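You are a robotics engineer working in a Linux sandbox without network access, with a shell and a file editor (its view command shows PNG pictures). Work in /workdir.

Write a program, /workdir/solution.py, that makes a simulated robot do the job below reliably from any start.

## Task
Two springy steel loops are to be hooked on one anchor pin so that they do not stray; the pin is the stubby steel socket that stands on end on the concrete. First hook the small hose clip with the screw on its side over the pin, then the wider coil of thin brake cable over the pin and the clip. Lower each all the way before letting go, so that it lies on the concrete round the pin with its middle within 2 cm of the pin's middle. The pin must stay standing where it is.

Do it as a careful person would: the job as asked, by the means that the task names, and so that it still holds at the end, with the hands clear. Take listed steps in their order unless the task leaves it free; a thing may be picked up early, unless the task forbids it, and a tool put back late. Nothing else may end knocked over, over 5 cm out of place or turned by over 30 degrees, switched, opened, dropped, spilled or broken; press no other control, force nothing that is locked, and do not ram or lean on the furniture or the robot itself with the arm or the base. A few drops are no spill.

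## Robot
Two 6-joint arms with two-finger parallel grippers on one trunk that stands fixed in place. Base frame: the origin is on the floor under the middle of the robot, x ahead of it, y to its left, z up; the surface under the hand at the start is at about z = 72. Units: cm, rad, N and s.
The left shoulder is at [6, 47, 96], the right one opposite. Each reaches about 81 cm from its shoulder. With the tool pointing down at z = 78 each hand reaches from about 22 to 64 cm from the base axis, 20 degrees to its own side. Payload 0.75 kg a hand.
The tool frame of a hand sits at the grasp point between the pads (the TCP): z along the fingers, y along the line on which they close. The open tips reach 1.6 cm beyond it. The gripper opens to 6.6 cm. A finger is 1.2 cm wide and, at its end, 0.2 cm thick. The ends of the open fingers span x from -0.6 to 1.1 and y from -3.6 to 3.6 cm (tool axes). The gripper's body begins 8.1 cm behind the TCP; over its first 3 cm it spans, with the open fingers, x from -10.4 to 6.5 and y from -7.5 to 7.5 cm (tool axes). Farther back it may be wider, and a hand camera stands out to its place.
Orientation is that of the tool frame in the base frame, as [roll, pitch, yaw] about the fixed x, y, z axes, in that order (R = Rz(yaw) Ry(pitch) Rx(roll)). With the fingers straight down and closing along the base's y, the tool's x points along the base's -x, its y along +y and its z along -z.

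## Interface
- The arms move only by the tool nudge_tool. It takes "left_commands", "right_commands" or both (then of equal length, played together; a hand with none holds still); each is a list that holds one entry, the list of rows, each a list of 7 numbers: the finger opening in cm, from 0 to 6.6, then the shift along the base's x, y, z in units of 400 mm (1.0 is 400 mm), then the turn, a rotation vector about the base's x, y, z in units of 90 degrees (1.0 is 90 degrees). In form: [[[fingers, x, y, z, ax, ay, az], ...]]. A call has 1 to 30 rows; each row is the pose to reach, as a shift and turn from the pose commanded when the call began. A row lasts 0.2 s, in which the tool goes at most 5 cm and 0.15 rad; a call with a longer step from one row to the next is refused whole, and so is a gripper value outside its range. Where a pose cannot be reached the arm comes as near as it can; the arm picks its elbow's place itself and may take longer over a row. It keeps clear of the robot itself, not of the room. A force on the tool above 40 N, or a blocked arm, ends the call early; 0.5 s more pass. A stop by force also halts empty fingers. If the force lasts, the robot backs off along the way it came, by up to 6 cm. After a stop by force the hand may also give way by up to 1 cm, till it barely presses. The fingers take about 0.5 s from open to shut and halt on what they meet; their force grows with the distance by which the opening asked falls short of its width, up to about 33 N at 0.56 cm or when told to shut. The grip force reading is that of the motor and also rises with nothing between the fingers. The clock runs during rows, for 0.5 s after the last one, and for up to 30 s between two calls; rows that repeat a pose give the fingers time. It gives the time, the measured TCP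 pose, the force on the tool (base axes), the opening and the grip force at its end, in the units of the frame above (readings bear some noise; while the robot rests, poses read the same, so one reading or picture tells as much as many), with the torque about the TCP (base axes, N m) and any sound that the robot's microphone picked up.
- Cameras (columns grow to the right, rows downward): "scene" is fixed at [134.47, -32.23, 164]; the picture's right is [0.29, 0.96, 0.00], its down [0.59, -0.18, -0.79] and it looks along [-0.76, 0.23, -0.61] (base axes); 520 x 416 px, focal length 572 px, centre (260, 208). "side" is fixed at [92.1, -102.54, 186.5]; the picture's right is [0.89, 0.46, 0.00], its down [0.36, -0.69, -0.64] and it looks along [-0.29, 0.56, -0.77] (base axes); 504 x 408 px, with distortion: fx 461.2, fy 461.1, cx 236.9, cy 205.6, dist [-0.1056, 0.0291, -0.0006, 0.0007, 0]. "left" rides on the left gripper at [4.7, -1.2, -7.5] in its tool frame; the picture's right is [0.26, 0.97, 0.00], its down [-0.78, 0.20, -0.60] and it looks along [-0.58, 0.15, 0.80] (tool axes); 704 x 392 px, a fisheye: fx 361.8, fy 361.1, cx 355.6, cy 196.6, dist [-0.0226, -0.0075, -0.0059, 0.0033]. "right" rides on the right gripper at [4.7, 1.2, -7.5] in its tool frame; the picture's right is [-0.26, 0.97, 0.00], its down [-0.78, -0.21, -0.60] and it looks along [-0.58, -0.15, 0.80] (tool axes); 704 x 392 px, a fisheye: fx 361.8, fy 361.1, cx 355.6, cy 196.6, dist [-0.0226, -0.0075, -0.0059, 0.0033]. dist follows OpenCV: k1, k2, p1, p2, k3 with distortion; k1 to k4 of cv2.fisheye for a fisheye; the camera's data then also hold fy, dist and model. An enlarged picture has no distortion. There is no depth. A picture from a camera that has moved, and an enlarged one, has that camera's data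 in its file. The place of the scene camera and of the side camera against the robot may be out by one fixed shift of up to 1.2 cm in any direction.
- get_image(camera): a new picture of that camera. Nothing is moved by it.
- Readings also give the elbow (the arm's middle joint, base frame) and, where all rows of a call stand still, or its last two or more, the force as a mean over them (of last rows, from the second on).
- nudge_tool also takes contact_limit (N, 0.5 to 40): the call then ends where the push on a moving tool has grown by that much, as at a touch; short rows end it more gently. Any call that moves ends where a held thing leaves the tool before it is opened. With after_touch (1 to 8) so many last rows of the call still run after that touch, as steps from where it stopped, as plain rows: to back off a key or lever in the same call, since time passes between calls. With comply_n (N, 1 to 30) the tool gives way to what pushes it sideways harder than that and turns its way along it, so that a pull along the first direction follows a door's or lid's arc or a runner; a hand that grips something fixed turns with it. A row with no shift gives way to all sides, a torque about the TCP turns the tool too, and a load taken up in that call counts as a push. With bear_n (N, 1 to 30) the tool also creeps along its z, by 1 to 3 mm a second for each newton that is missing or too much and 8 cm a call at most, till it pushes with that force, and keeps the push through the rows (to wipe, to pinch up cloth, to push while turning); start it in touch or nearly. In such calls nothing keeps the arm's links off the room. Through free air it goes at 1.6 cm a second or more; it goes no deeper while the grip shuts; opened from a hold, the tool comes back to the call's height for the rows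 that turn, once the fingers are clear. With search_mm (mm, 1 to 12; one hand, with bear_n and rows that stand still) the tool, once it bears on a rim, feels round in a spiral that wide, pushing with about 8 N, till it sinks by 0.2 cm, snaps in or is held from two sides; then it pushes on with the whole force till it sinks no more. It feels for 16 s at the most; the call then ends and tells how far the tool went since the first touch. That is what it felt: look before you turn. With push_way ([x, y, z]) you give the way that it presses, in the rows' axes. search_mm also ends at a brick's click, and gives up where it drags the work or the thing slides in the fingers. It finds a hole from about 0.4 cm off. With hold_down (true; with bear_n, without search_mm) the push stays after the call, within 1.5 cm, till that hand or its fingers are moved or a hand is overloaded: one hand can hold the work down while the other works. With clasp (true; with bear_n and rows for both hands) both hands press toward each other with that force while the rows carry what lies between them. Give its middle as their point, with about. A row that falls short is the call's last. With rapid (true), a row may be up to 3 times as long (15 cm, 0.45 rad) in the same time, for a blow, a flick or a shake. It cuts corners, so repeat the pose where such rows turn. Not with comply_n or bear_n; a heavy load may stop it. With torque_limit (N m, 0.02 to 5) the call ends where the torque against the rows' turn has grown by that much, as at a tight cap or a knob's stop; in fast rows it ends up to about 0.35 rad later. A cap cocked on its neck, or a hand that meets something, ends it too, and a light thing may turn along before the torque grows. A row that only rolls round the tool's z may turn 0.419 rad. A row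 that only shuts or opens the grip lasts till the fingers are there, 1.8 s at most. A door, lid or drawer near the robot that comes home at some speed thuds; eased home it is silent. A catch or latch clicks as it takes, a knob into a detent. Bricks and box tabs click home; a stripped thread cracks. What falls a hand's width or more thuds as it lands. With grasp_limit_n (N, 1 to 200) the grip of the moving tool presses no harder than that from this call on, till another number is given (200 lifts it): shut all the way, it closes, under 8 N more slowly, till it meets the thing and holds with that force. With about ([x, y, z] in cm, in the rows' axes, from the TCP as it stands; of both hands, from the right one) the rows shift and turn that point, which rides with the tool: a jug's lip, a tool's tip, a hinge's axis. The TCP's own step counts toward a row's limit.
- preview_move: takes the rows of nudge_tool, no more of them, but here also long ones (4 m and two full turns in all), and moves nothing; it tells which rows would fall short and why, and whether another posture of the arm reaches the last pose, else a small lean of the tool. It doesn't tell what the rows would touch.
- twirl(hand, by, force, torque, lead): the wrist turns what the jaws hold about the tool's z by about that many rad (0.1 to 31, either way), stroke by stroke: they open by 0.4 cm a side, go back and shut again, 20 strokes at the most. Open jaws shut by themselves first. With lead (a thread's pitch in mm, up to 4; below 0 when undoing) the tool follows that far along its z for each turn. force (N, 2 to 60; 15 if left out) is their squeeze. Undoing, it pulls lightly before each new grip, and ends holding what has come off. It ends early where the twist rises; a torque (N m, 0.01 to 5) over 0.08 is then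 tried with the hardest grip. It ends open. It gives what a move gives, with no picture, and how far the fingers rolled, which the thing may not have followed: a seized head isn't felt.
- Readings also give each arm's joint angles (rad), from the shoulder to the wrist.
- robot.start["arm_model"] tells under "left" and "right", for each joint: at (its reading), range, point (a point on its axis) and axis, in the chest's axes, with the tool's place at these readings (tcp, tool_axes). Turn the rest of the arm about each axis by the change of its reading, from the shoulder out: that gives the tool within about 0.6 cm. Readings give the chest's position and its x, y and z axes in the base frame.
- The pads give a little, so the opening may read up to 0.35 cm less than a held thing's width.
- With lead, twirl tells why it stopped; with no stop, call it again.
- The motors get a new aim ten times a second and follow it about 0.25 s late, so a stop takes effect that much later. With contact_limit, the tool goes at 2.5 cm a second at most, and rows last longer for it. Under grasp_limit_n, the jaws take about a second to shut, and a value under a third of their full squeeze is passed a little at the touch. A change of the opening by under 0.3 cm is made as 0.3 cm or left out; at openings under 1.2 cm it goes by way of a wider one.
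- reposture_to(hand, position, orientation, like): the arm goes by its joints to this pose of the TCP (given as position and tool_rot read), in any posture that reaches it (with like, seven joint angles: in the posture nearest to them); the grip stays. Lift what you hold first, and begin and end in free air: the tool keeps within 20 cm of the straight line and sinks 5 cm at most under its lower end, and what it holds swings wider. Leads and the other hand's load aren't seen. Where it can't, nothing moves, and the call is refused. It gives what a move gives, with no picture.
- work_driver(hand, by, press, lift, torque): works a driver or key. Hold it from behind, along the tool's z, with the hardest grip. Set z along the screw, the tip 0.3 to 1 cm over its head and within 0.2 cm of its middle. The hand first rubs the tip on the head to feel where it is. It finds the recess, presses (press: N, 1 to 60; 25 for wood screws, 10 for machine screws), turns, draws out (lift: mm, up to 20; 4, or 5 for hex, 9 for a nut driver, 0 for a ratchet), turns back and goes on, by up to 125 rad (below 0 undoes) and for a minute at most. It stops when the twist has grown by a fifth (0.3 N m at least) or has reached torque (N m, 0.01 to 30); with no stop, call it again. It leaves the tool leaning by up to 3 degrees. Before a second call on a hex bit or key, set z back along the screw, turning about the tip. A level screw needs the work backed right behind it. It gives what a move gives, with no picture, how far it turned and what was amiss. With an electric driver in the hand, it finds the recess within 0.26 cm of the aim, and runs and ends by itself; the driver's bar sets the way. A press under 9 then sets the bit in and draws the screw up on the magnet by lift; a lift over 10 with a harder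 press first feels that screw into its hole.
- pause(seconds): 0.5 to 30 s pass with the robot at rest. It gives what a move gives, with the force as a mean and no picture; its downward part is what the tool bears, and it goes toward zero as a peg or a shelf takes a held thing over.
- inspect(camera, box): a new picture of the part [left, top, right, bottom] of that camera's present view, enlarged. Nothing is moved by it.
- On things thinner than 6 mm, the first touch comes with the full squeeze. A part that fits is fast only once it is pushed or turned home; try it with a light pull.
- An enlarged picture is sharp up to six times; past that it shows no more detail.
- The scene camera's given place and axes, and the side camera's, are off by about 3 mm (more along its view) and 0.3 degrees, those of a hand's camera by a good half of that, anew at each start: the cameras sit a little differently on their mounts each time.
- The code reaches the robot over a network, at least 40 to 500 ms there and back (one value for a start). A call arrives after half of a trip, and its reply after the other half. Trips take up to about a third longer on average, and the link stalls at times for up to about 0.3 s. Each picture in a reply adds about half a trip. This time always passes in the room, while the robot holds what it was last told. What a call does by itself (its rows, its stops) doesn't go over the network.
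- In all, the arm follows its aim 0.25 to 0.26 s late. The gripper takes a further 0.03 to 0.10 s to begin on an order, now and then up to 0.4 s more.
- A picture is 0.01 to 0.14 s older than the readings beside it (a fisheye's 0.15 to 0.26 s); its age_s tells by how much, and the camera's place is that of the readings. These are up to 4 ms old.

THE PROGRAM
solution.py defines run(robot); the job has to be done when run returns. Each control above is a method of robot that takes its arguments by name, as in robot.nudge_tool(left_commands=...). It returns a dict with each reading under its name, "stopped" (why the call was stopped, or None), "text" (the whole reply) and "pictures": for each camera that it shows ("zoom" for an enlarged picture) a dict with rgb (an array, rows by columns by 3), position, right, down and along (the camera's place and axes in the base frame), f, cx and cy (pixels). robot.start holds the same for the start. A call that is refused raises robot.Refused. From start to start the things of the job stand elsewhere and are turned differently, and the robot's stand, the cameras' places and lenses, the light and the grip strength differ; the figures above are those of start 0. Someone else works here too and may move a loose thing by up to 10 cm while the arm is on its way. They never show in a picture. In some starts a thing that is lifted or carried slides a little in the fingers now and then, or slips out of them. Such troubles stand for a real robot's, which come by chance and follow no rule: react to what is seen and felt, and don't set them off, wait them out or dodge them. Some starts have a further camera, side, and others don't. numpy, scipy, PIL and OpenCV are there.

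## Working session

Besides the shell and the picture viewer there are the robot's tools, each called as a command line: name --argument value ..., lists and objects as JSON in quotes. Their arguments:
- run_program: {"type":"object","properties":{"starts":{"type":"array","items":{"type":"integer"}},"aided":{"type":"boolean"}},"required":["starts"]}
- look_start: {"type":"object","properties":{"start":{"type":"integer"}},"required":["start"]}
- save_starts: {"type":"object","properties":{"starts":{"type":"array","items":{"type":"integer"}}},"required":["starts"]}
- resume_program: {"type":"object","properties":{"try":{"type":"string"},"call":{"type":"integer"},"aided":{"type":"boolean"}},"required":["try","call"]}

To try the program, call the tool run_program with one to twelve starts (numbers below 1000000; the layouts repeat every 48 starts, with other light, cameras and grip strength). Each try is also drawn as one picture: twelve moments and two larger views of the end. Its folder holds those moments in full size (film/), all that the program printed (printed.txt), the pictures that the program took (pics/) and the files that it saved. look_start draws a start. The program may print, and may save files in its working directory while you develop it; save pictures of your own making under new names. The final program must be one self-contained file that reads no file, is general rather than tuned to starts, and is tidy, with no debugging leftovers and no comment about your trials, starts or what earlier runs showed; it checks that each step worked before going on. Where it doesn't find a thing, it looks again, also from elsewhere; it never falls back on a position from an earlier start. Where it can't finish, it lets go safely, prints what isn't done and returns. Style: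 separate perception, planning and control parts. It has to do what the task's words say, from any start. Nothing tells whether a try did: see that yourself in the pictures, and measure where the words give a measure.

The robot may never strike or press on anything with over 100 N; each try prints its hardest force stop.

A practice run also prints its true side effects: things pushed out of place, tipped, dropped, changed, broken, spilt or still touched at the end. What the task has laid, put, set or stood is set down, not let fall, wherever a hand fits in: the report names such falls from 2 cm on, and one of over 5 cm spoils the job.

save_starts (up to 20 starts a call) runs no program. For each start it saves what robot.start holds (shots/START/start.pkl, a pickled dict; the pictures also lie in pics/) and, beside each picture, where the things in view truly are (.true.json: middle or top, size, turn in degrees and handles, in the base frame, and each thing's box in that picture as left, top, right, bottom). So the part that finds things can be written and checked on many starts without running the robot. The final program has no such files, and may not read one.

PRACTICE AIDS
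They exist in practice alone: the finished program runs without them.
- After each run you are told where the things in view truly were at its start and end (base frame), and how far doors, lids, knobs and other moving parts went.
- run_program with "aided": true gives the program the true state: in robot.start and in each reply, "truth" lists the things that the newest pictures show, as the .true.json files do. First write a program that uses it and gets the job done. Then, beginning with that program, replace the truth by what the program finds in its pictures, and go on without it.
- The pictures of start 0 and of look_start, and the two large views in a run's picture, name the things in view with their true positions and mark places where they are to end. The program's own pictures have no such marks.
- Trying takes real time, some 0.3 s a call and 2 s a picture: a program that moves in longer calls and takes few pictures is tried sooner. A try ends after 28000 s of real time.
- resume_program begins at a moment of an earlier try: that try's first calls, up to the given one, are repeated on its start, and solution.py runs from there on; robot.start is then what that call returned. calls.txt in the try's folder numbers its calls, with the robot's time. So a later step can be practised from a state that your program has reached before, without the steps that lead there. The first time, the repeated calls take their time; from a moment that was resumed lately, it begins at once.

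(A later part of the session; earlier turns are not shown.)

```bash
cd /workdir; wc dev/main.py; sed -n 1,330p dev/main.py
```

```text
 1174  6314 53286 dev/main.py
"""Hook a hose clip and then a coil of brake cable over a socket that stands on the concrete.

Perception fits the outlines of the three things to the edges in enlarged hand-camera pictures.
Planning picks the hand, its lean and its turn by reach and clearance. Control moves the soft arms
along straight lines and feels for the concrete. Units are cm and rad, in the base frame.
"""
from dataclasses import dataclass, replace
from itertools import product

import cv2
import numpy as np
from scipy import ndimage
from scipy.spatial.transform import Rotation

UP = np.array([0.0, 0.0, 1.0])
SURFACE = 72.0  # nominal height of the concrete
ASKEW = 0.18  # a ring that seems to slope more than this is propped up on something


class Trouble(Exception):
    """A step did not work."""


class Stopped(Trouble):
    """The robot ended a move early."""


# --------------------------------------------------------------------------------------- geometry

def turn(vector):
    return cv2.Rodrigues(np.asarray(vector, float))[0]


def turn_between(start, end):
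    """The rotation vector that takes one frame to another."""
    return Rotation.from_matrix(end @ start.T).as_rotvec()


def turn_onto(a, b):
    """The smallest rotation that takes direction a to direction b."""
    axis = np.cross(a, b)
    sine = np.linalg.norm(axis)
    return turn(axis / max(sine, 1e-12) * np.arctan2(sine, a @ b))


def unit(vectors):
    return vectors / np.linalg.norm(vectors, axis=-1, keepdims=True)


def heading(yaw):
    return np.array([np.cos(yaw), np.sin(yaw), 0.0])


def flat(vector):
    return vector * [1, 1, 0]


def on_concrete(place):
    return flat(place) + SURFACE * UP


def apart(a, b):
    """Distance as seen from above."""
    return np.linalg.norm(flat(a - b))


@dataclass
class Pose:
    position: np.ndarray
    frame: np.ndarray

    def shifted(self, shift):
        return Pose(self.position + shift, self.frame)

    def path_to(self, other, shares):
        spin = turn_between(self.frame, other.frame)
        return [Pose(self.position + share * (other.position - self.position), turn(share * spin) @ self.frame)
                for share in shares]

    def steps_to(self, other, shift, angle):
        far = np.linalg.norm(other.position - self.position)
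        spin = np.linalg.norm(turn_between(self.frame, other.frame))
        return int(np.ceil(max(1, far / shift, spin / angle)))


def read_pose(reply, side):
    return Pose(np.array(reply[f"{side}_position"]), Rotation.from_euler("xyz", reply[f"{side}_tool_rot"]).as_matrix())


# ------------------------------------------------------------------------------ perception: shapes
# An outline is a pair of arrays, points and tangents, in a frame at the middle of the thing's base.

def circle(radius, z, count):
    angles = np.arange(count) * 2 * np.pi / count
    cos, sin, zero = np.cos(angles), np.sin(angles), np.zeros(count)
    return np.c_[radius * cos, radius * sin, zero + z], np.c_[-sin, cos, zero]


def line(start, end, count):
    start, way = np.asarray(start, float), np.subtract(end, start)
    return start + np.linspace(0.15, 0.85, count)[:, None] * way, np.tile(unit(way), (count, 1))


def facing(arc, eye, side=1):
    """The part of a circle whose outer (1) or inner (-1) side the eye sees."""
    points, tangents = arc
    seen = side * ((eye - points)[:, :2] * points[:, :2]).sum(1) > 0
    return points[seen], tangents[seen]


def joined(parts):
    return tuple(np.vstack(arrays) for arrays in zip(*parts))


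class Clip:
    """A thin band with a screw housing on its outside, gripped across."""
    name = "hose clip"
    radius, inner, height = 2.1, 2.025, 0.88
    rim, strands, blur = (2.06, 0.88), 1, 0.0
    faint, sure = 0.22, 0.42  # fit that is worth a closer look; fit that is believed
    proppings = (0.35, 6), (0.65, 10), (0.95, 14)  # tilts after a fall, and ways tried
    openings, squeeze, held_width, release = (6.6, 5.7), 16, (3.4, 5.8), 1.5

    def outline(self, eye):
        return joined([circle(self.radius, self.height, 60), circle(self.inner, self.height, 60),
                       facing(circle(self.radius, 0, 60), eye), facing(circle(self.inner, 0, 90), eye, -1)])

    @staticmethod
    def screw_outlines():
        """Lengthwise and crosswise edges of a screw on the x axis, with its head at either end."""
        lengthwise = [line([2.93, -0.9, 0.5], [2.93, 0.9, 0.5], 10), line([2.5, -0.8, 1.0], [2.5, 0.8, 1.0], 6)]
        crosswise = [line([2.2, y, 0.6], [2.9, y, 0.6], 5) for y in (-1.45, -0.85, 0.85, 1.45)]
        return joined(lengthwise), joined(crosswise)

    def posts(self, screw):
        band = circle(2.06, 0, 36)[0]
        housing = np.array([[2.52, y, 0] for y in np.linspace(-1.1, 1.1, 7)]) @ turn(screw * UP).T
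        return np.vstack([np.c_[band[:, :2], np.tile([0.08, 1.05], (36, 1))],
                          np.c_[housing[:, :2], np.tile([0.42, 1.2], (7, 1))]])


class Coil:
    """A few turns of cable, gripped by its wall."""
    name = "coil of brake cable"
    radius, wall, height = 3.98, 0.6, 0.4
    rim, strands, blur = (3.98, 0.2), 2.5, 0.22
    faint, sure = 0.28, 0.5
    proppings = (0.2, 4), (0.4, 8)
    openings, squeeze, held_width, release = (2.4, 1.6), 200, (0.2, 1.3), 0.85

    def outline(self, eye):
        return circle(self.radius, self.height / 2, 120)

    def posts(self, screw):
        return np.c_[circle(self.radius, 0, 60)[0][:, :2], np.tile([self.wall / 2, 0.45], (60, 1))]


class Pin:
    """A socket on end: a cylinder with a hexagonal hole in its top."""
    name = "pin"
    radius, hexagon, height = 0.915, 0.74, 2.72
    rim, strands, blur = (0.86, 2.72), 1, 0.0
    faint, sure = 0.35, 0.5

    def outline(self, eye):
        corners = circle(self.hexagon, self.height, 6)[0]
        parts = [circle(*self.rim, 48)] + [line(corners[k - 1], corners[k], 7) for k in range(6)]
        far = np.hypot(*eye[:2])
        if far > 3 * self.radius:
            parts.append(facing(circle(self.radius, 0, 40), eye))
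            for side in (-1, 1):
                flank = self.radius * heading(np.arctan2(eye[1], eye[0]) + side * np.arccos(self.radius / far))
                parts.append(line(flank + UP, flank + self.height * UP, 8))
        return joined(parts)

    def posts(self, screw):
        return np.array([[0, 0, 0.95, 2.8]])


CLIP, COIL, PIN = Clip(), Coil(), Pin()


# ---------------------------------------------------------------------------- perception: pictures

def sharp_edges(rgb):
    """Sub-pixel places and normals of thin, sharp edges; the concrete's soft mottling gives few."""
    image = np.log(rgb.astype(np.float32) + 25)
    image = 0.7 * image + 0.3 * image.mean(2, keepdims=True)
    fine = cv2.GaussianBlur(image, (0, 0), 1.3)
    band = fine - cv2.GaussianBlur(image, (0, 0), 4.0)
    bx, by, fx, fy = (cv2.Sobel(layer, cv2.CV_32F, *way, scale=1 / 8)
                      for layer in (band, fine) for way in ((1, 0), (0, 1)))
    strength = np.sqrt(np.maximum((bx * fx + by * fy).mean(2), 0))
    cos2, sin2 = (bx * fx - by * fy).mean(2), (bx * fy + by * fx).mean(2)
    weight = strength / (np.hypot(cos2, sin2) + 1e-12)
    cos2, sin2, mean = (cv2.GaussianBlur(layer, (0, 0), 1.6) for layer in (cos2 * weight, sin2 * weight, strength))
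    aligned = np.hypot(cos2, sin2)
    noise = min(np.median(aligned), 1.8 * np.percentile(aligned, 25))
    keep = (aligned > max(2.6 * noise, 0.002)) & (aligned > 0.6 * mean)
    keep &= strength > 0.15 * cv2.dilate(strength, np.ones((9, 9)))
    keep[:4] = keep[-4:] = keep[:, :4] = keep[:, -4:] = False

    v, u = np.nonzero(keep)
    angle = np.arctan2(sin2[v, u], cos2[v, u]) / 2
    normals = np.c_[np.cos(angle), np.sin(angle)]
    before, here, after = (ndimage.map_coordinates(strength, [v + k * normals[:, 1], u + k * normals[:, 0]], order=1)
                           for k in (-1, 0, 1))
    crest = (here > before) & (here >= after)
    mask = np.zeros(strength.shape, np.uint8)
    mask[v[crest], u[crest]] = 1
    _, chain, boxes, _ = cv2.connectedComponentsWithStats(mask)
    crest &= boxes[:, 2:4].max(1)[chain[v, u]] >= 7
    shift = 0.5 * (before - after)[crest] / (before + after - 2 * here)[crest]
    return np.c_[u, v][crest] + shift[:, None] * normals[crest], normals[crest]


class View:
    """The edges in one enlarged picture, with the camera that took it."""

    def __init__(self, picture):
        self.position = np.array(picture["position"], float)
        self.axes = Rotation.from_matrix([picture["right"], picture["down"], picture["along"]]).as_matrix()
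        self.focal, self.middle = picture["f"], np.array([picture["cx"], picture["cy"]]) - 0.5
        self.points, self.normals = sharp_edges(picture["rgb"])
        index = np.zeros(picture["rgb"].shape[:2], np.float32)
        columns, rows = np.round(self.points).astype(int).T
        index[rows, columns] = np.arange(len(self.points)) + 1
        self.index = np.where(index > 0, index, cv2.dilate(index, np.ones((1, 2)))).astype(int) - 1

    def project(self, points):
        local = (points - self.position) @ self.axes.T
        return self.middle + self.focal * local[..., :2] / np.maximum(local[..., 2:], 0.5)

    def scale(self, place):
        """Pixels per cm at a place."""
        return self.focal / max((place - self.position) @ self.axes[2], 2.0)

    def on_plane(self, origin, frame):
        """The edge points and their normals, cast on the x-y plane of a frame."""
        eye = (self.position - origin) @ frame
        rays = [np.c_[(pixels - self.middle) / self.focal, np.ones(len(pixels))] @ self.axes @ frame
                for pixels in (self.points, self.points + self.normals[:, ::-1] * [0.5, -0.5])]
        down = unit(rays[0])[:, 2] < -0.2
        points, ahead = (eye[:2] - eye[2] * ray[down, :2] / ray[down, 2:] for ray in rays)
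        return points, unit(ahead - points)[:, ::-1] * [1, -1]

    def match(self, points, tangents, width):
        """For each outline point: its normal in the picture, and the gaps to and pulls of like edges."""
        pixels = self.project(points)
        normals = unit(self.project(points + 0.01 * tangents) - pixels + 1e-9)[:, ::-1] * [1, -1]
        steps = np.arange(-2.5 * width, 2.5 * width + 0.1, 0.7)
        at = np.round(pixels[:, None] + steps[:, None] * normals[:, None]).astype(int)
        rows, columns = self.index.shape
        hit = self.index[at[..., 1].clip(0, rows - 1), at[..., 0].clip(0, columns - 1)]
        gaps = np.einsum("ijk,ik->ij", self.points[hit] - pixels[:, None], normals)
        alike = (hit >= 0) & (np.abs(np.einsum("ijk,ik->ij", self.normals[hit], normals)) > 0.95)
        for k in (1, 2):
            alike[:, k:] &= ~(alike[:, :-k] & (np.abs(gaps[:, k:] - gaps[:, :-k]) < 1))
        return normals, gaps, alike * np.exp(-0.5 * (gaps / width) ** 2)


# ----------------------------------------------------------------------------- perception: fitting

@dataclass
class Guess:
    """Where a thing's base is expected, and how far off that may be sideways, in height and in tilt."""
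    place: np.ndarray
    wide: float
    high: float
    tilt: float = 0.07

    def loosened(self):
        """The guess for a ring that may be propped up on something."""
        return Guess(self.place, max(self.wide, 1.0), 1.5, 0.4)


@dataclass
class Sighting:
    shape: object
    place: np.ndarray
    frame: np.ndarray
    merit: float = 0.0  # share of the outline that is seen, less a toll for lying far from the guess
    screw: float = 0.0  # direction of the clip's screw

    @property
    def axis(self):
        return self.frame[:, 2]

    @property
    def top(self):
        return self.place + self.shape.rim[1] * self.axis

    @property
    def slope(self):
        return np.hypot(*self.axis[:2])

    @property
    def lift(self):
        """How far the middle of a ring that is propped up lies above its lowest point."""
        return self.shape.radius * self.slope if self.slope > ASKEW else 0.0

    def levelled(self, pivot, up):
        """The sighting, turned about a point so that what seemed to be up is up."""
        level = turn_onto(up, UP)
        return replace(self, place=pivot + level @ (self.place - pivot), frame=level @ self.frame)

    def posts(self):
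        """The thing as upright posts: rows of x, y, radius and height."""
        return self.shape.posts(self.screw) + [*self.place[:2], 0, 0]


def circle_centres(points, normals, radius, span, count):
    """The best supported centres of circles of one radius, with their votes."""
    cell = 0.06 * radius
    size = 2 * int(span / cell) + 3
    votes = np.zeros((size, size, 16), np.float32)
    for way in (normals, -normals):
        at = np.round((points + radius * way) / cell).astype(int) + size // 2
        sector = (np.arctan2(way[:, 1], way[:, 0]) * 8 / np.pi + 16).astype(int) % 16
        inside = ((at >= 0) & (at < size)).all(1)
        votes[at[inside, 0], at[inside, 1], sector[inside]] = 1
    tally = np.minimum(cv2.GaussianBlur(votes, (0, 0), 0.8), 0.35).sum(2)
    tally -= 0.5 * cv2.GaussianBlur(tally, (0, 0), 4)
    peaks = np.argwhere((tally == cv2.dilate(tally, np.ones((5, 5)))) & (tally > 0.5))
    values = tally[tuple(peaks.T)]
    return [(values[k], (peaks[k] - size // 2) * cell) for k in np.argsort(-values)[:count]]


def seeds(view, shape, guess):
    """Rough poses at which the edges suggest the shape's top rim, best first."""
```

```bash
cd /workdir; sed -n 330,760p dev/main.py
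```

```text
    """Rough poses at which the edges suggest the shape's top rim, best first."""
    radius, height = shape.rim
    across = np.arctan2(*(guess.place - view.position)[1::-1]) + np.pi / 2
    fans = [(0, 1), *shape.proppings] if guess.tilt > ASKEW else [(0, 1), (1.1 * guess.tilt, 2)]
    found = []
    for tilt, ways in fans:
        for way in range(ways):
            frame = turn(tilt * heading(across + 2 * np.pi * way / ways))
            origin = guess.place + height * frame[:, 2]
            if tilt > ASKEW:
                origin[2] = max(origin[2], SURFACE + radius * np.sin(tilt))
            if (view.position - origin) @ frame[:, 2] < 0:
                continue
            points, normals = view.on_plane(origin, frame)
            for size in (1, 0.96, 1.04, 0.92, 1.08):
                for votes, centre in circle_centres(points, normals, radius * size, 2.5 * guess.wide, 6):
                    top = view.position + (origin + frame[:, :2] @ centre - view.position) / size
                    found.append((votes, top - height * frame[:, 2], frame))
    return [seed[1:] for seed in sorted(found, key=lambda seed: -seed[0])]


def refine(view, shape, place, frame, guess, tolerances):
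    """Pull the outline onto the edges, once for each tolerance (a share of the shape's radius)."""
    scale = view.scale(place)
    stiffness = np.array([guess.wide, guess.wide, guess.high, guess.tilt, guess.tilt, 1.0]) ** -2.0

    def strain():
        return np.r_[place - guess.place, -frame[1, 2], frame[0, 2], 0]

    def outline():
        return [part @ frame.T for part in shape.outline((view.position - place) @ frame)]

    for tolerance in tolerances:
        width = max(tolerance * shape.radius * scale, shape.blur * scale, 1.0)
        arms, tangents = outline()
        normals, gaps, pulls = view.match(place + arms, tangents, width)
        total = pulls.sum(1)
        gap = (pulls * gaps).sum(1) / (total + 1e-9)
        weight = total / (total + 0.35 * shape.strands) / (2 * width) ** 2
        local = (place + arms - view.position) @ view.axes.T
        depth = np.maximum(local[:, 2:], 0.5)
        slope = np.c_[normals, -(normals * local[:, :2] / depth).sum(1)] * view.focal / depth @ view.axes
        rows = np.c_[slope, np.cross(arms, slope)]
        step = np.linalg.solve(rows.T @ (weight[:, None] * rows) + np.diag(stiffness),
                               1.4 * rows.T @ (weight * gap) - stiffness * strain())
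        place, frame = place + step[:3], turn(step[3:]) @ frame

    arms, tangents = outline()
    pulls = view.match(place + arms, tangents, max(shape.blur * scale, 0.012 * scale, 1.0))[2]
    seen = np.minimum(pulls.sum(1) / shape.strands, 1) if shape.strands > 1 else pulls.max(1)
    return Sighting(shape, place, frame, seen.mean() - 0.008 * stiffness @ strain() ** 2)


def best_apart(view, sightings, pixels):
    """The three best sightings that lie so many pixels from each other."""
    kept = []
    for sighting in sorted(sightings, key=lambda s: -s.merit):
        if all(np.linalg.norm(view.project(sighting.top) - view.project(k.top)) > pixels for k in kept):
            kept.append(sighting)
    return kept[:3]


def find(view, shape, guess):
    """Sightings of a shape near a guess, best first."""
    if len(view.points) < 10:
        return []
    chance = np.random.default_rng(0)
    rough = [refine(view, shape, place, frame @ turn(UP * chance.uniform(0, 7)), guess, (0.05, 0.035, 0.02))
             for place, frame in seeds(view, shape, guess)[:40]]
    found = []
    for best in best_apart(view, rough, 6):
        promising = all(best.merit > 0.6 * other.merit for other in found)
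        for shake in range(24 if promising else 3):
            top = best.top + (best.top - view.position) * chance.normal(0, 0.012)
            top += chance.normal(0, 0.02 * shape.radius, 3)
            frame = turn(chance.normal(0, [0.05, 0.05, 0])) @ best.frame @ turn(UP * chance.uniform(0, 7) * (shake % 2))
            other = refine(view, shape, top - shape.rim[1] * frame[:, 2], frame, guess, (0.03, 0.015, 0, 0))
            best = max(best, other, key=lambda s: s.merit)
        found.append(refine(view, shape, best.place, best.frame, guess, (0, 0, 0, 0)))
    return best_apart(view, found, 30)


def screw_direction(view, clip):
    """The direction from the clip's middle in which its screw's edges are seen best."""
    width = max(1.0, 0.06 * view.scale(clip.place))
    outlines = CLIP.screw_outlines()

    def support(angle):
        frame = turn_onto(UP, clip.axis) @ turn(angle * UP)
        return np.prod([view.match(clip.place + points @ frame.T, tangents @ frame.T, width)[2].max(1).mean() + 0.02
                        for points, tangents in outlines])

    return max(np.radians(np.arange(0, 360, 2)), key=support)


def recognise(view, shape, guess):
    """The sighting of a shape near a guess, or None where none is good enough to act on."""
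    found = find(view, shape, guess)
    if not found or found[0].merit < shape.sure:
        return None
    return replace(found[0], screw=screw_direction(view, found[0])) if shape is CLIP else found[0]


def recognise_fallen(view, shape, guess):
    """The same for a ring that may have come to rest on something."""
    loose, lying = recognise(view, shape, guess.loosened()), recognise(view, shape, guess)
    return loose if not lying or loose and loose.lift and loose.merit > lying.merit - 0.05 else lying


# --------------------------------------------------------------------------------------- planning

TIP = np.array([0.3, 0.0, 1.6])  # midway between the fingertips, in the tool frame
TIP_HALF_WIDTH = 0.55
LEANS = np.radians(np.arange(0, 43, 3.5))
SWINGS = np.radians(np.arange(-96, 97, 8))
HANDOVER_COST = 3.0
NEAREST = 27.0  # a hand that looks at places nearer than this comes too close to the robot's body


class Chain:
    """Kinematics and reach of one arm."""
    JOINTS = [0, 1, 3, 4, 5, 6]

    def __init__(self, start, side):
        model = start["arm_model"][side]
        chest = Pose(np.array(start["chest position"]), Rotation.from_matrix(start["chest axes"]).as_matrix().T)
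        self.readings = np.array(model["at"])[self.JOINTS]
        self.points = chest.position + np.array(model["point"])[self.JOINTS] @ chest.frame.T
        self.axes = unit(np.array(model["axis"])[self.JOINTS] @ chest.frame.T)
        self.tool = Pose(chest.position + chest.frame @ model["tcp"],
                         chest.frame @ Rotation.from_matrix(model["tool_axes"]).as_matrix().T)
        self.shoulder, elbow, wrist = self.points[[1, 2, 4]]
        self.span = np.linalg.norm(elbow - self.shoulder) + np.linalg.norm(wrist - elbow)
        self.hand_length = np.linalg.norm(self.tool.position - wrist)
        hand = read_pose(start, side)
        self.camera = (start["pictures"][side]["position"] - hand.position) @ hand.frame  # in the tool frame
        self.shunned = []  # poses at which a step has failed
        self.least_rise = np.arcsin(unit(elbow - self.shoulder)[2]) + model["at"][1] - model["range"][1][1]

    def forward(self, joints):
        """The tool's pose and the Jacobian."""
        rotation, shift, axes, points = np.eye(3), np.zeros(3), [], []
        for axis, point, angle in zip(self.axes, self.points, joints - self.readings):
            axes.append(rotation @ axis)
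            points.append(rotation @ point + shift)
            rotation = rotation @ turn(axis * angle)
            shift = points[-1] - rotation @ point
        position = rotation @ self.tool.position + shift
        jacobian = np.vstack([np.cross(axes, position - np.array(points)).T, np.transpose(axes)])
        return Pose(position, rotation @ self.tool.frame), jacobian

    def inverse(self, pose, joints):
        for _ in range(30):
            now, jacobian = self.forward(joints)
            step = np.linalg.solve(jacobian, np.r_[pose.position - now.position, turn_between(now.frame, pose.frame)])
            joints = joints + step * 0.2 / max(np.abs(step).max(), 0.2)
            joints[2] = max(joints[2], 0.25)
            if np.abs(step).max() < 1e-5:
                break
        return joints

    def bearing(self, place):
        return np.arctan2(*(place - self.shoulder)[1::-1])

    def strain(self, pose, margin):
        """A cost that grows as the arm or its wrist comes near straight; infinite beyond their ranges."""
        reach = pose.position - self.hand_length * pose.frame[:, 2] - self.shoulder
        far = np.linalg.norm(reach)
        spare = self.span * np.cos(max(self.least_rise - np.arcsin(reach[2] / far), 0.2)) - far
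        if spare < margin:
            return np.inf
        hinge = unit(np.cross(UP, reach))
        forearm = turn(hinge * np.arccos(far / self.span)) @ reach / far
        wrist = np.cross(forearm, pose.frame[:, 2])
        bend = np.arctan2(wrist @ hinge, forearm @ pose.frame[:, 2])
        if not 0.3 + 0.1 * margin < bend < 2.0 or unit(wrist) @ pose.frame[:, 1] < np.cos(2.6):
            return np.inf
        return 2 * np.exp((margin - spare) / 1.5) + np.exp((0.6 - bend) / 0.12)

    def sunk(self, pose, depth):
        """The pose after the shoulder alone has lowered it by so much."""
        lever = pose.position - self.shoulder
        spin = turn(np.cross(UP, lever) * depth / apart(pose.position, self.shoulder) ** 2)
        return Pose(self.shoulder + spin @ lever, spin @ pose.frame)

    def dislike(self, pose):
        """A cost for coming back to where a step has failed, with the fingers turned the same way."""
        return sum(6 * np.exp(-(apart(pose.position, bad.position) / 4) ** 2
                              - 8 * (1 - pose.frame[:, 1] @ bad.frame[:, 1])) for bad in self.shunned)


@dataclass
class Stance:
    """How a hand stands at a ring that lies on the concrete."""
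    yaw: float  # the direction that the camera faces and the fingers lean toward
    lean: float
    aside: float  # the ring's middle along the tool's y
    offset: np.ndarray  # the ring's middle from the place aimed at
    cost: float
    opening: float = 6.6

    @property
    def frame(self):
        return hand_frame(self.yaw, self.lean)

    def pose(self, place):
        """The tool's pose with its fingertips on the concrete."""
        frame = self.frame
        corner = TIP_HALF_WIDTH * np.sin(self.lean) * UP
        return Pose(place + self.offset + corner - frame @ (TIP + [0, self.aside, 0]), frame)

    def above(self, pose, height):
        """A pose above this one, and so far back that the camera sees what the fingers are to reach."""
        return pose.shifted(height * UP - (1.5 + 4 * np.tan(self.lean)) * heading(self.yaw))

    def pinch(self, ring):
        """The point of a ring that comes between the fingers."""
        axis = ring.axis if ring.lift else UP
        return ring.place - self.aside * unit(np.cross(np.cross(axis, self.frame[:, 1]), axis))

    def gripping(self, ring):
        """The tool's pose with the fingers on both sides of that point and their tips on the concrete."""
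        pinch, along = self.pinch(ring), self.frame[:, 2]
        floor = min(ring.place[2] - ring.lift, SURFACE + 1)
        return replace(self, aside=0.0).pose(pinch + along * (floor - pinch[2]) / along[2])


@dataclass
class Plan:
    side: str
    ring: Sighting
    pick: Stance
    goal: np.ndarray
    drop: Stance
    on_pin: bool

    @property
    def cost(self):
        return self.pick.cost + self.drop.cost + lean_cost(self.pick.lean)


def lean_cost(lean):
    return (lean / 0.4) ** 2 + (lean / 0.65) ** 8


def hand_frame(yaw, lean):
    return turn([0, 0, yaw]) @ turn([0, -lean, 0]) @ np.diag([-1.0, 1, -1])


def hand_outline(opening):
    """Points on the wedge-shaped fingers and on the camera, in the tool frame."""
    fingers = [TIP + [across * (TIP_HALF_WIDTH + 0.33 * rise), side * (opening / 2 + thickness), -rise]
               for rise, across, side in product((0, 0.6, 1.2, 2, 3), (-1, 0, 1), (-1, 1))
               for thickness in (0.1 * rise, 0.15 + 0.44 * rise)]
    return np.array(fingers + list(product((4.3, 6.5), (-2.4, -0.8, 0.8, 2.4), (-7.3,))))


def clearance(points, posts):
    """The least gap between points and posts that stand on the concrete."""
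    beside = np.linalg.norm(points[:, None, :2] - posts[:, :2], axis=2) - posts[:, 2]
    return np.maximum(beside, points[:, 2:] - SURFACE - posts[:, 3]).min(initial=np.inf)


def posts_gap(first, second):
    beside = np.linalg.norm(first[:, None, :2] - second[:, :2], axis=2)
    return (beside - first[:, 2:3] - second[:, 2]).min(initial=np.inf)


def crowding(gap):
    return 12 * np.exp(-gap / 0.35)


def posts_near(things, place):
    return np.vstack([np.empty((0, 4))] + [thing.posts() for thing in things if apart(thing.place, place) < 18])


def across_clip(clip, yaw):
    """Where the clip's middle lies between fingers that are centred on it, and its width with the screw."""
    posts = CLIP.posts(clip.screw - yaw)
    posts = posts[np.abs(posts[:, 0]) < 1.2 + posts[:, 2]]
    low, high = (posts[:, 1] - posts[:, 2]).min(), (posts[:, 1] + posts[:, 2]).max()
    return -(low + high) / 2, high - low


def stances(chain, place, lean, aside):
    """The reachable stances at a place, costed by the arm's strain."""
    for swing in SWINGS:
        stance = Stance(chain.bearing(place) + swing, lean, aside, np.zeros(3), 0.0)
        pose = stance.pose(place)
        stance.cost = chain.strain(pose, 0.8) + chain.dislike(pose) + 0.3 * swing ** 2
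        if np.isfinite(stance.cost + chain.strain(stance.above(pose, 8), 0.0)):
            yield stance


def hand_crowding(pose, outline, posts):
    return crowding(clearance(pose.position + outline @ pose.frame.T, posts))


def best_pick(chain, ring, others, lean, aside):
    posts, options = posts_near(others, ring.place), []
    outlines = {opening: hand_outline(opening) for opening in ring.shape.openings}
    for stance in stances(chain, on_concrete(ring.place), lean, aside):
        if ring.shape is CLIP:
            stance.aside, width = across_clip(ring, stance.yaw)
            stance.cost += 5 * min(width - 2 * CLIP.radius, 0.7)  # a finger on the screw holds less well
        else:
            width = COIL.wall
            stance.cost += 0.8 * (aside * chain.camera[1] > 0)  # on the camera's side a finger hides more of it
            stance.cost += 3 * (stance.pinch(ring)[2] - SURFACE)
        for opening, outline in outlines.items():
            toll = crowding((opening - width) / 2) + hand_crowding(stance.gripping(ring), outline, posts)
            options.append(replace(stance, opening=opening, cost=stance.cost + toll))
    return min(options, key=lambda stance: stance.cost, default=None)


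def best_drop(chain, shape, goal, others, lean, aside):
    """The coil may go a little off the goal, to leave room for the clip's screw and for the inner finger."""
    posts, outline = posts_near(others, goal), hand_outline(1.4 if shape is COIL else 6.6)
    shifts, tolls = [np.zeros(3)], [0.0]
    if shape is COIL and any(apart(thing.place, goal) < shape.radius for thing in others):
        shifts = [np.array([x, y, 0]) for x, y in product(np.linspace(-1.2, 1.2, 9), repeat=2) if np.hypot(x, y) < 1.15]
        tolls = [crowding(posts_gap(COIL.posts(0) + [*(goal + shift)[:2], 0, 0], posts)) + (shift @ shift) ** 2
                 for shift in shifts]
    options = [replace(stance, offset=shifts[k], cost=stance.cost + tolls[k])
               for stance in stances(chain, goal, lean, aside) for k in np.argsort(tolls)[:12]]
    for stance in options:
        stance.cost += hand_crowding(stance.pose(goal), outline, posts)
    return min(options, key=lambda stance: stance.cost, default=None)


def best_carry(chains, ring, goal, others, on_pin):
    """The cheapest way for one hand to take a ring to a goal; it keeps its lean, so the ring stays level."""
    best = None
    asides = (-COIL.radius, COIL.radius) if ring.shape is COIL else (0.0,)
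    for lean, side, aside in product(LEANS, chains, asides):
        if best and lean_cost(lean) > best.cost:
            break
        pick = best_pick(chains[side], ring, others, lean, aside)
        drop = pick and best_drop(chains[side], ring.shape, goal, others, lean, aside)
        if drop:
            plan = Plan(side, ring, pick, goal, drop, on_pin)
            best = plan if best is None or plan.cost < best.cost else best
    return best


def free_spot(chains, ring, others):
    """A place with room for a ring that both hands reach well."""
    posts = np.vstack([thing.posts() for thing in others])

    def awkwardness(spot):
        room = clearance(spot[None], posts) - ring.shape.radius
        return max(apart(spot, chain.shoulder) for chain in chains.values()) + 3 * max(0, 5.5 - room)

    return min((np.array([x, y, SURFACE]) for x, y in product(range(36, 50), range(-12, 13))), key=awkwardness)


def plan_transfer(chains, ring, pin, others):
    """Straight onto the pin, or first to a free spot: to lay the ring flat, or for the other hand to take it."""
    direct = best_carry(chains, ring, pin.place, others, True)
    if direct and direct.cost < 2 * HANDOVER_COST and not ring.lift:
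        return direct
    spot = free_spot(chains, ring, others)
    first = best_carry(chains, ring, spot, others, False)
    second = best_carry(chains, replace(ring, place=spot, frame=np.eye(3)), pin.place, others, True)
    if first and second and (ring.lift or not direct or first.cost + second.cost + HANDOVER_COST < direct.cost):
        return first
    if not direct:
        raise Trouble(f"no hand can take the {ring.shape.name} to the pin")
    return direct


def viewpoint(chain, place, distance, swing):
    """A pose from which the hand's camera sees a place clear of the fingers, as steeply as it can."""
    sight = chain.camera + distance * unit(np.array([-0.41, -chain.camera[1] / 9, 0.91]))
    for lean in np.radians(np.arange(-15, 45, 5)):
        frame = hand_frame(chain.bearing(place) + swing, lean)
        pose = Pose(place - frame @ sight, frame)
        if np.isfinite(chain.strain(pose, 1.5)):
            return pose
    return None


def search_spots(shift):
    """Middles of overlapping pictures that cover the concrete within reach."""
    rows = ((36, (25, 8, -8, -25)), (49, (33, 16, 0, -16, -33)), (61, (25, 8, -8, -25)))
    return [np.array([x, y + shift, SURFACE]) for x, ys in rows for y in ys]


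def lies_round(ring, pin, others):
    """Whether a ring lies round the pin, near its middle and not on top of anything."""
    gap = posts_gap(ring.posts(), posts_near([thing for thing in others if thing.shape is not PIN], pin.place))
    level = ring.axis @ pin.axis > np.cos(0.15)
    return level and apart(ring.place, pin.place) < min(1.7, ring.shape.radius - 0.8) and gap > 0


# ---------------------------------------------------------------------------------------- control

class Arm:
    """One arm with its hand and camera. Each joint's aim leads it by its sag and its friction."""

    def __init__(self, robot, side):
        self.robot, self.side = robot, side
        self.chain = Chain(robot.start, side)
        self.read(robot.start)
        self.opening, self.bias = 6.6, np.zeros(6)
        self.aim, self.adrift = self.ease(), True  # adrift: the aim is only reckoned from the joints
        self.lens = robot.start["pictures"][side]
        self.camera_axes = np.array([self.lens[axis] for axis in ("right", "down", "along")]) @ self.pose.frame

    def read(self, reply):
        self.pose = read_pose(reply, self.side)
        self.joints = np.array(reply[f"{self.side}_joint angles"])
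        self.width = reply[f"{self.side}_width"]

    def view(self, place, radius):
        """An enlarged picture of so many cm round a place."""
        ray = self.camera_axes @ ((place - self.pose.position) @ self.pose.frame - self.chain.camera)
        angle = np.arccos(unit(ray)[2])
        size = np.array(self.lens["rgb"].shape[1::-1])
        pixel = [self.lens["cx"], self.lens["cy"]] + self.lens["f"] * angle * unit(ray[:2] + 1e-9)
        pixel = np.clip(pixel, 30, size - 30)
        half = np.minimum(max(59, self.lens["f"] * radius / np.linalg.norm(ray)), np.minimum(pixel, size - pixel))
        box = [int(edge) for edge in (*(pixel - half), *(pixel + half))]
        return View(self.robot.inspect(camera=self.side, box=box)["pictures"]["zoom"])

    def send(self, poses, **options):
        for first in range(0, len(poses), 30):
            part = poses[first:first + 30]
            rows = [[self.opening, *((pose.position - self.aim.position) / 40).tolist(),
                     *(turn_between(self.aim.frame, pose.frame) / (np.pi / 2)).tolist()] for pose in part]
            try:
```

```bash
cd /workdir; sed -n 760,1174p dev/main.py
```

```text
            try:
                reply = self.robot.nudge_tool(**{f"{self.side}_commands": [rows]}, **options)
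            except self.robot.Refused as refusal:
                raise Trouble(f"a move was refused: {refusal}") from refusal
            self.read(reply)
            self.aim = part[-1]
            if reply["stopped"] or "out of reach" in reply["text"]:
                self.aim, self.adrift = self.ease(), True
            if reply["stopped"]:
                raise Stopped(reply["stopped"])

    def slack(self, pose):
        """How far each joint's aim lies from the joint on average, and its friction band round that."""
        lever = apart(pose.position, self.chain.shoulder) / 50
        return (self.bias + [0, -0.02 * lever, 0, 0, 0, 0],
                np.array([0.003, 0.009 + 0.011 * lever, 0.008, 0.002, 0.005, 0.003]))

    def angles(self):
        return self.chain.inverse(self.pose, self.joints[Chain.JOINTS])

    def lag(self):
        """How far the joints' aims lie from the joints."""
        return self.chain.inverse(self.aim, self.angles()) - self.angles()

    def ease(self):
        """The aim at which the hand stays where it is and presses on nothing."""
        return self.chain.forward(self.angles() + self.slack(self.pose)[0])[0]

    def move(self, goal, step=2.0, learn=True):
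        """Go straight to a pose, so many cm a row."""
        joints, (mean, band) = self.angles(), self.slack(self.pose)
        way, marks, driven = np.clip((self.lag() - mean) / band, -1, 1), joints, np.zeros(6, bool)
        shares = np.linspace(0, 1, self.pose.steps_to(goal, step, 0.06 * step) + 1)[1:]
        aims = [self.aim]
        for pose in self.pose.path_to(goal, (shares + np.sin(shares * np.pi / 2)) / 2):
            joints = self.chain.inverse(pose, joints)
            turning = np.abs(joints - marks) > 0.002
            way, marks = np.where(turning, np.sign(joints - marks), way), np.where(turning, joints, marks)
            driven |= turning
            mean, band = self.slack(pose)
            aim = self.chain.forward(joints + mean + way * band)[0]
            aims += aims[-1].path_to(aim, np.linspace(0, 1, aims[-1].steps_to(aim, 4.5, 0.14) + 1)[1:])
        self.send(aims[1:] + aims[-1:])
        if learn and self.adrift:
            self.aim, self.adrift = self.chain.forward(self.angles() + mean + way * band)[0], not driven.all()
        elif learn:
            self.bias += driven * np.clip(0.6 * (self.lag() - mean - way * band), -band / 2, band / 2)

    def travel(self, goal):
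        """Move high above the things, where a stop by force comes from the joints' own friction."""
        try:
            self.move(goal, 2.5)
        except Stopped:
            self.move(goal, 1.2)

    def reach(self, goal, step=0.8, tolerance=0.2):
        """Move near the things, and make sure that the hand got there."""
        for _ in range(3):
            self.move(goal, step)
            miss = np.linalg.norm(self.pose.position - goal.position)
            if miss < tolerance:
                return
        if miss > 0.4 + tolerance:
            raise Trouble(f"the {self.side} hand stays {miss:.1f} cm off its aim")

    def touch(self, goal, heights):
        """Step down through heights above a pose until the hand is held up; gives the height at which it is."""
        reached = [np.inf, self.pose.position[2] - goal.position[2]]
        for height in (*heights, *np.arange(0.25, -3.1, -0.25)):
            self.move(self.chain.sunk(goal.shifted(max(height, 0) * UP), max(-height, 0)), 0.5, learn=False)
            reached.append(self.pose.position[2] - goal.position[2])
            if reached[-1] - height > (0.8 if height > 1 else 0.5) and np.ptp(reached[-3:]) < 0.2:
                self.send([self.ease()])
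                return reached[-1]
        raise Trouble("the hand does not meet the concrete")

    def rise(self, height):
        """Go straight up until the fingertips are so high above the concrete."""
        tips = (self.pose.position + self.pose.frame @ TIP)[2] - SURFACE
        if tips < height:
            self.move(self.pose.shifted((height - tips) * UP), 1.0)

    def fingers(self, opening, **options):
        self.opening = float(min(opening, 6.6))
        self.send([self.aim] * 4, **options)

    def parking(self):
        outward = np.sign(self.chain.shoulder[1])
        return Pose(np.array([32, 33 * outward, SURFACE + 23]), hand_frame(-0.5 * outward, 0))

    def home(self):
        """Park by the joints, which also makes the arm's aim known exactly."""
        pose = self.parking()
        try:
            self.read(self.robot.reposture_to(
                hand=self.side, position=pose.position.tolist(), like=self.joints.tolist(),
                orientation=Rotation.from_matrix(pose.frame).as_euler("xyz").tolist()))
            self.aim, self.adrift, self.bias = pose, False, np.zeros(6)
        except self.robot.Refused:
            self.park()

    def park(self):
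        if np.linalg.norm(self.pose.position - self.parking().position) > 3:
            self.rise(7)
            self.travel(self.parking())


class Transfer:
    """Carries out one plan: picks a ring up, brings it to its goal and sets it down."""
    CARRY = 4.0  # height of the ring's underside on the way: above the pin, and no higher than it must be

    def __init__(self, arm, plan):
        self.arm, self.plan, self.shape = arm, plan, plan.ring.shape
        self.place = plan.ring.place  # where the ring was last known to be
        self.pin, self.up = None, UP  # the pin, and the way that it seems to point, as seen from right above
        self.taken_at = None  # the tool's pose when it gripped
        self.gripped = self.held = None  # the ring in the tool frame: as it was gripped, and as it was last seen

    def run(self):
        plan = self.plan
        stage = plan.drop.pose(plan.goal)
        try:
            if plan.on_pin:
                self.survey()
            stage = plan.pick.gripping(plan.ring)
            self.pick()
            stage = plan.drop.pose(plan.goal)
            self.carry()
            self.set_down(self.line_up() if plan.on_pin else self.pose_for(plan.goal))
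        except Trouble:
            if self.held is None or self.holding():
                self.arm.chain.shunned.append(stage)
            self.back_out()
            raise

    def holding(self):
        low, high = self.shape.held_width
        return self.arm.opening == 0 and low < self.arm.width < high

    def in_hand(self, ring):
        return self.arm.pose.position + self.arm.pose.frame @ ring.place

    def leaned(self, stance, pose_of):
        """The stance, leaning a little more where its pose turns out to need that."""
        for extra in np.radians(range(8)):
            option = replace(stance, lean=stance.lean + extra)
            if np.isfinite(self.arm.chain.strain(pose_of(option), 0.4)):
                return option
        raise Trouble(f"the {self.arm.side} hand cannot reach")

    def see_ring(self, place, wide, high):
        view = self.arm.view(place, self.shape.radius + 0.8 + wide)
        guess = Guess(place, wide, high, 0.08)
        ring = None if self.plan.ring.lift else recognise(view, self.shape, guess)
        ring = ring or recognise(view, self.shape, guess.loosened())
        if ring is None or apart(ring.place, place) > 1.2 + 1.1 * wide:
            raise Trouble(f"the {self.shape.name} is not where it was")
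        self.place = ring.place
        return ring

    def see_pin(self, place, wide, high):
        pin = recognise(self.arm.view(place + 1.7 * UP, 2.4 + wide), PIN, Guess(place, wide, high))
        if pin:
            self.pin, self.up = pin.levelled(self.arm.pose.position, pin.axis), pin.axis

    def short_of_pin(self, start, over):
        """The pose between these two up to which the ring is well clear of the pin."""
        way = max(apart(self.plan.ring.place, self.plan.goal), 0.1)
        return over.path_to(start, [min(1.0, (self.shape.radius + 4) / way)])[0]

    def survey(self):
        """See the pin with the empty hand in the posture for hooking: the readings' errors are then alike."""
        arm, plan = self.arm, self.plan
        start, over = (pose.shifted((self.CARRY + 1) * UP)
                       for pose in (plan.pick.gripping(plan.ring), plan.drop.pose(plan.goal)))
        arm.opening = 6.6 if self.shape is CLIP else 1.6
        arm.travel(self.short_of_pin(start, over).shifted(2 * UP))
        arm.reach(over, 1.2, 0.4)
        self.see_pin(plan.goal, 1.4, 0.8)
        if self.pin is None:
            raise Trouble("the pin is not where it was")
        arm.rise(8)

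    def pick(self):
        arm, shape, ring, stance = self.arm, self.shape, self.plan.ring, self.plan.pick
        arm.opening = stance.opening
        arm.travel(stance.above(stance.gripping(ring), 8))
        arm.move(stance.above(stance.gripping(ring), 4.2), 1.0)
        ring = self.see_ring(ring.place, 1.5, 0.6)
        stance = self.leaned(stance, lambda option: option.gripping(ring))
        if shape is CLIP:
            stance = replace(stance, aside=across_clip(ring, stance.yaw)[0])
        arm.reach(stance.gripping(ring).shifted(3.6 * UP), tolerance=0.3)
        arm.reach(stance.gripping(ring).shifted((1.9 + ring.lift) * UP), tolerance=0.3)
        ring = self.see_ring(ring.place, 0.5, 0.4)
        grip = stance.gripping(ring)
        arm.reach(grip.shifted((1.5 + ring.lift) * UP))
        if arm.touch(grip, (1.0, 0.5)) > 0.85:
            raise Trouble(f"a finger came down on something beside the {shape.name}")

        self.taken_at = Pose(arm.pose.position, grip.frame)
        arm.fingers(0, grasp_limit_n=shape.squeeze)
        if not self.holding():
            raise Trouble(f"the fingers missed the {shape.name}")
        self.gripped = self.held = replace(ring, place=(ring.place - grip.position) @ grip.frame)
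        self.plan.drop = replace(self.plan.drop, lean=stance.lean)
        self.plan.goal = flat(self.plan.goal) + (self.taken_at.position - stance.pose(0 * UP).position)[2] * UP
        arm.move(self.taken_at.shifted((self.CARRY - 1) * UP), 0.7)
        self.check_hold()

    def check_hold(self):
        """Feel and see that the ring is still in the fingers, and note how it sits there."""
        if not self.holding():
            raise Trouble(f"the {self.shape.name} has slipped out")
        pose, ring = self.arm.pose, self.see_ring(self.in_hand(self.gripped), 0.8, 0.4)
        self.held = replace(ring, place=(ring.place - pose.position) @ pose.frame,
                            frame=pose.frame.T @ turn_onto(UP, ring.axis))
        if self.plan.on_pin and ring.slope > 1.6 * ASKEW and not self.plan.ring.lift:
            raise Trouble(f"the {self.shape.name} sits askew in the fingers")

    def pose_for(self, place):
        """The tool's pose at which the ring rests at a place."""
        underside = self.held.place + circle(self.shape.radius, 0, 24)[0] @ self.held.frame.T
        middle = self.held.place + self.held.axis * self.shape.height / 2

        def resting(stance):
            level = turn_onto(self.up, UP) @ stance.frame
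            lowest = (np.vstack([underside, TIP]) @ level[2]).min()
            return Pose(place + stance.offset - flat(level @ middle) - lowest * UP, stance.frame)

        return resting(self.leaned(self.plan.drop, resting))

    def carry(self):
        """Bring the ring near its goal, but not yet over the pin."""
        arm, plan = self.arm, self.plan
        over = self.pose_for(plan.goal).shifted(self.CARRY * UP)
        lifted = Pose(flat(arm.pose.position) + over.position[2] * UP, self.taken_at.frame)
        arm.move(lifted, 0.7)
        arm.reach(self.short_of_pin(lifted, over) if plan.on_pin else over, 1.5, 0.4)
        self.check_hold()

    def line_up(self):
        """Centre the ring over the pin and look at both once more; gives the pose to lower it to."""
        self.arm.reach(self.pose_for(self.pin.place).shifted(self.CARRY * UP), 1.2, 0.3)
        self.see_pin(self.pin.place, 0.7, 0.4)
        self.check_hold()
        rest = self.pose_for(self.pin.place)
        self.arm.reach(rest.shifted(3.4 * UP), 0.5)
        return rest

    def set_down(self, rest, limit=0.8):
        """Lower the ring until the concrete bears it, in short steps while it passes the pin's top."""
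        if self.arm.touch(rest, (3.0, 2.7, 2.4, 2.1, 1.8, 1.3, 0.8, 0.5)) > limit:
            raise Trouble(f"the {self.shape.name} is held up on its way down")
        if not self.holding():
            raise Trouble(f"the {self.shape.name} has slipped out")
        self.let_go()

    def let_go(self):
        if self.held:
            self.place = self.in_hand(self.held)
        self.arm.fingers(max(1.4, self.arm.width + self.shape.release))
        self.arm.rise(7)

    def back_out(self):
        """Put a ring that is still held back where it was taken, and lift the hand clear."""
        try:
            if self.held and self.holding():
                self.arm.rise(self.CARRY)
                self.arm.reach(self.taken_at.shifted(self.CARRY * UP), 1.0, 0.4)
                self.set_down(self.taken_at, limit=np.inf)
        finally:
            if self.arm.opening == 0:
                self.let_go()
            self.arm.rise(7)


# ---------------------------------------------------------------------------------------- the job

class Scene:
    """What has been seen where, and the looking that keeps it up to date."""

    def __init__(self, arms):
        self.arms = arms
        self.things = {}  # the last sighting of each shape
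        self.fresh = set()  # shapes that have been seen since anything was touched
        self.tiles = {}  # wide pictures taken since then
        self.fallen = set()  # rings that may not lie flat

    def stale(self):
        self.fresh.clear()
        self.tiles.clear()

    def others(self, shape):
        return [thing for thing in self.things.values() if thing.shape is not shape]

    def take(self, side):
        """One arm, with the other out of its way."""
        for arm in self.arms.values():
            if arm.side != side:
                arm.park()
        return self.arms[side]

    def face(self, place, distance, swing):
        """Bring the nearer hand's camera to look at a place; None where it cannot."""
        arm = min(self.arms.values(), key=lambda arm: apart(place, arm.chain.shoulder))
        pose = viewpoint(arm.chain, np.array([max(place[0], NEAREST), place[1], SURFACE]), distance, swing)
        if pose is None:
            return None
        self.take(arm.side).rise(6)
        arm.opening = 6.6
        arm.travel(pose)
        return arm

    def look_closely(self, shape, place, swing):
        """Look for a thing at a place, and for those that were last seen next to it."""
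        arm = self.face(place, 20, swing)
        if arm is None:
            return False

        def sight(shape, place):
            place = on_concrete(place)
            view = arm.view(place + UP, shape.radius + 3.5)
            return (recognise_fallen if shape in self.fallen else recognise)(view, shape, Guess(place, 2, 1))

        thing = sight(shape, place)
        if thing is None:
            return False
        near = [sight(other.shape, other.place) for other in self.others(shape) if apart(other.place, place) < 8]
        group = [seen for seen in [thing] + near if seen]
        up = next((seen.axis for seen in group if not seen.lift), UP)
        for seen in (seen.levelled(arm.pose.position, up) for seen in group):
            seen.place = on_concrete(seen.place) + seen.lift * UP
            self.things[seen.shape] = seen
            self.fresh.add(seen.shape)
        return True

    def search(self, shape, spot, swing, least):
        """Take a wide picture of a spot, and follow up what might be the thing."""
        key = (*spot, swing)
        if key not in self.tiles:
            arm = self.face(spot, 34, swing)
            self.tiles[key] = arm and arm.view(spot, 12)
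        leads = find(self.tiles[key], shape, Guess(spot, 8, 1.2)) if self.tiles[key] else []
        return any(self.look_closely(shape, lead.place, swing) for lead in leads[:2] if lead.merit > least)

    def locate(self, shape):
        if shape in self.fresh:
            return self.things[shape]
        last = self.things.get(shape)
        if last and self.look_closely(shape, last.place, 0.0):
            return self.things[shape]
        if last:
            self.tiles.clear()
        for swing, shift, share in ((0.0, 0, 1.0), (0.5, 7, 0.8), (-0.5, -7, 0.65)):
            spots = search_spots(shift)
            if last:
                spots = sorted(spots + [last.place], key=lambda spot: apart(spot, last.place))
            else:
                spots.sort(key=lambda spot: ((*spot, swing) not in self.tiles, spot[0] > 55, spot[1] < 0))
            if any(self.search(shape, spot, swing, share * shape.faint) for spot in spots):
                return self.things[shape]
        raise LookupError(f"the {shape.name} was not found")


def hook_rings(arms, lowered):
    """Hook the rings in their order. Those that have been set down round the pin are kept in lowered."""
    scene = Scene(arms)
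    chains = {side: arm.chain for side, arm in arms.items()}
    for shape in (PIN, CLIP, COIL):
        scene.locate(shape)
    for _ in range(18):
        scene.locate(PIN)
        for shape in (CLIP, COIL):
            ring = scene.locate(shape)
            beneath = [scene.things[CLIP]] if shape is COIL else []
            if shape not in lowered or not lies_round(ring, scene.things[PIN], beneath):
                break
        else:
            return
        lowered.discard(shape)
        plan = plan_transfer(chains, ring, scene.things[PIN], scene.others(shape))
        transfer = Transfer(scene.take(plan.side), plan)
        try:
            transfer.run()
            scene.fallen.discard(shape)
            if plan.on_pin:
                lowered.add(shape)
        except Trouble as trouble:
            scene.fallen.add(shape)
            print(f"Trying the {shape.name} again: {trouble}")
            transfer.arm.park()
            for arm in arms.values():  # a stop upsets the aims of both arms
                arm.home()
        ring.place = on_concrete(transfer.place)
        scene.stale()
    raise Trouble("too many attempts")


def run(robot):
    arms = {side: Arm(robot, side) for side in ("left", "right")}
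    lowered = set()
    try:
        for arm in arms.values():
            arm.home()
        hook_rings(arms, lowered)
        print("Both loops lie round the pin.")
    except (Trouble, LookupError, robot.Refused) as trouble:
        missing = " and ".join(shape.name for shape in (CLIP, COIL) if shape not in lowered)
        print(f"Not done: {trouble}. Not hooked: {missing or 'nothing, but the result is unchecked'}.")
    for arm in arms.values():
        try:
            arm.park()
        except Trouble as trouble:
            print(f"The {arm.side} hand could not be parked: {trouble}")
```

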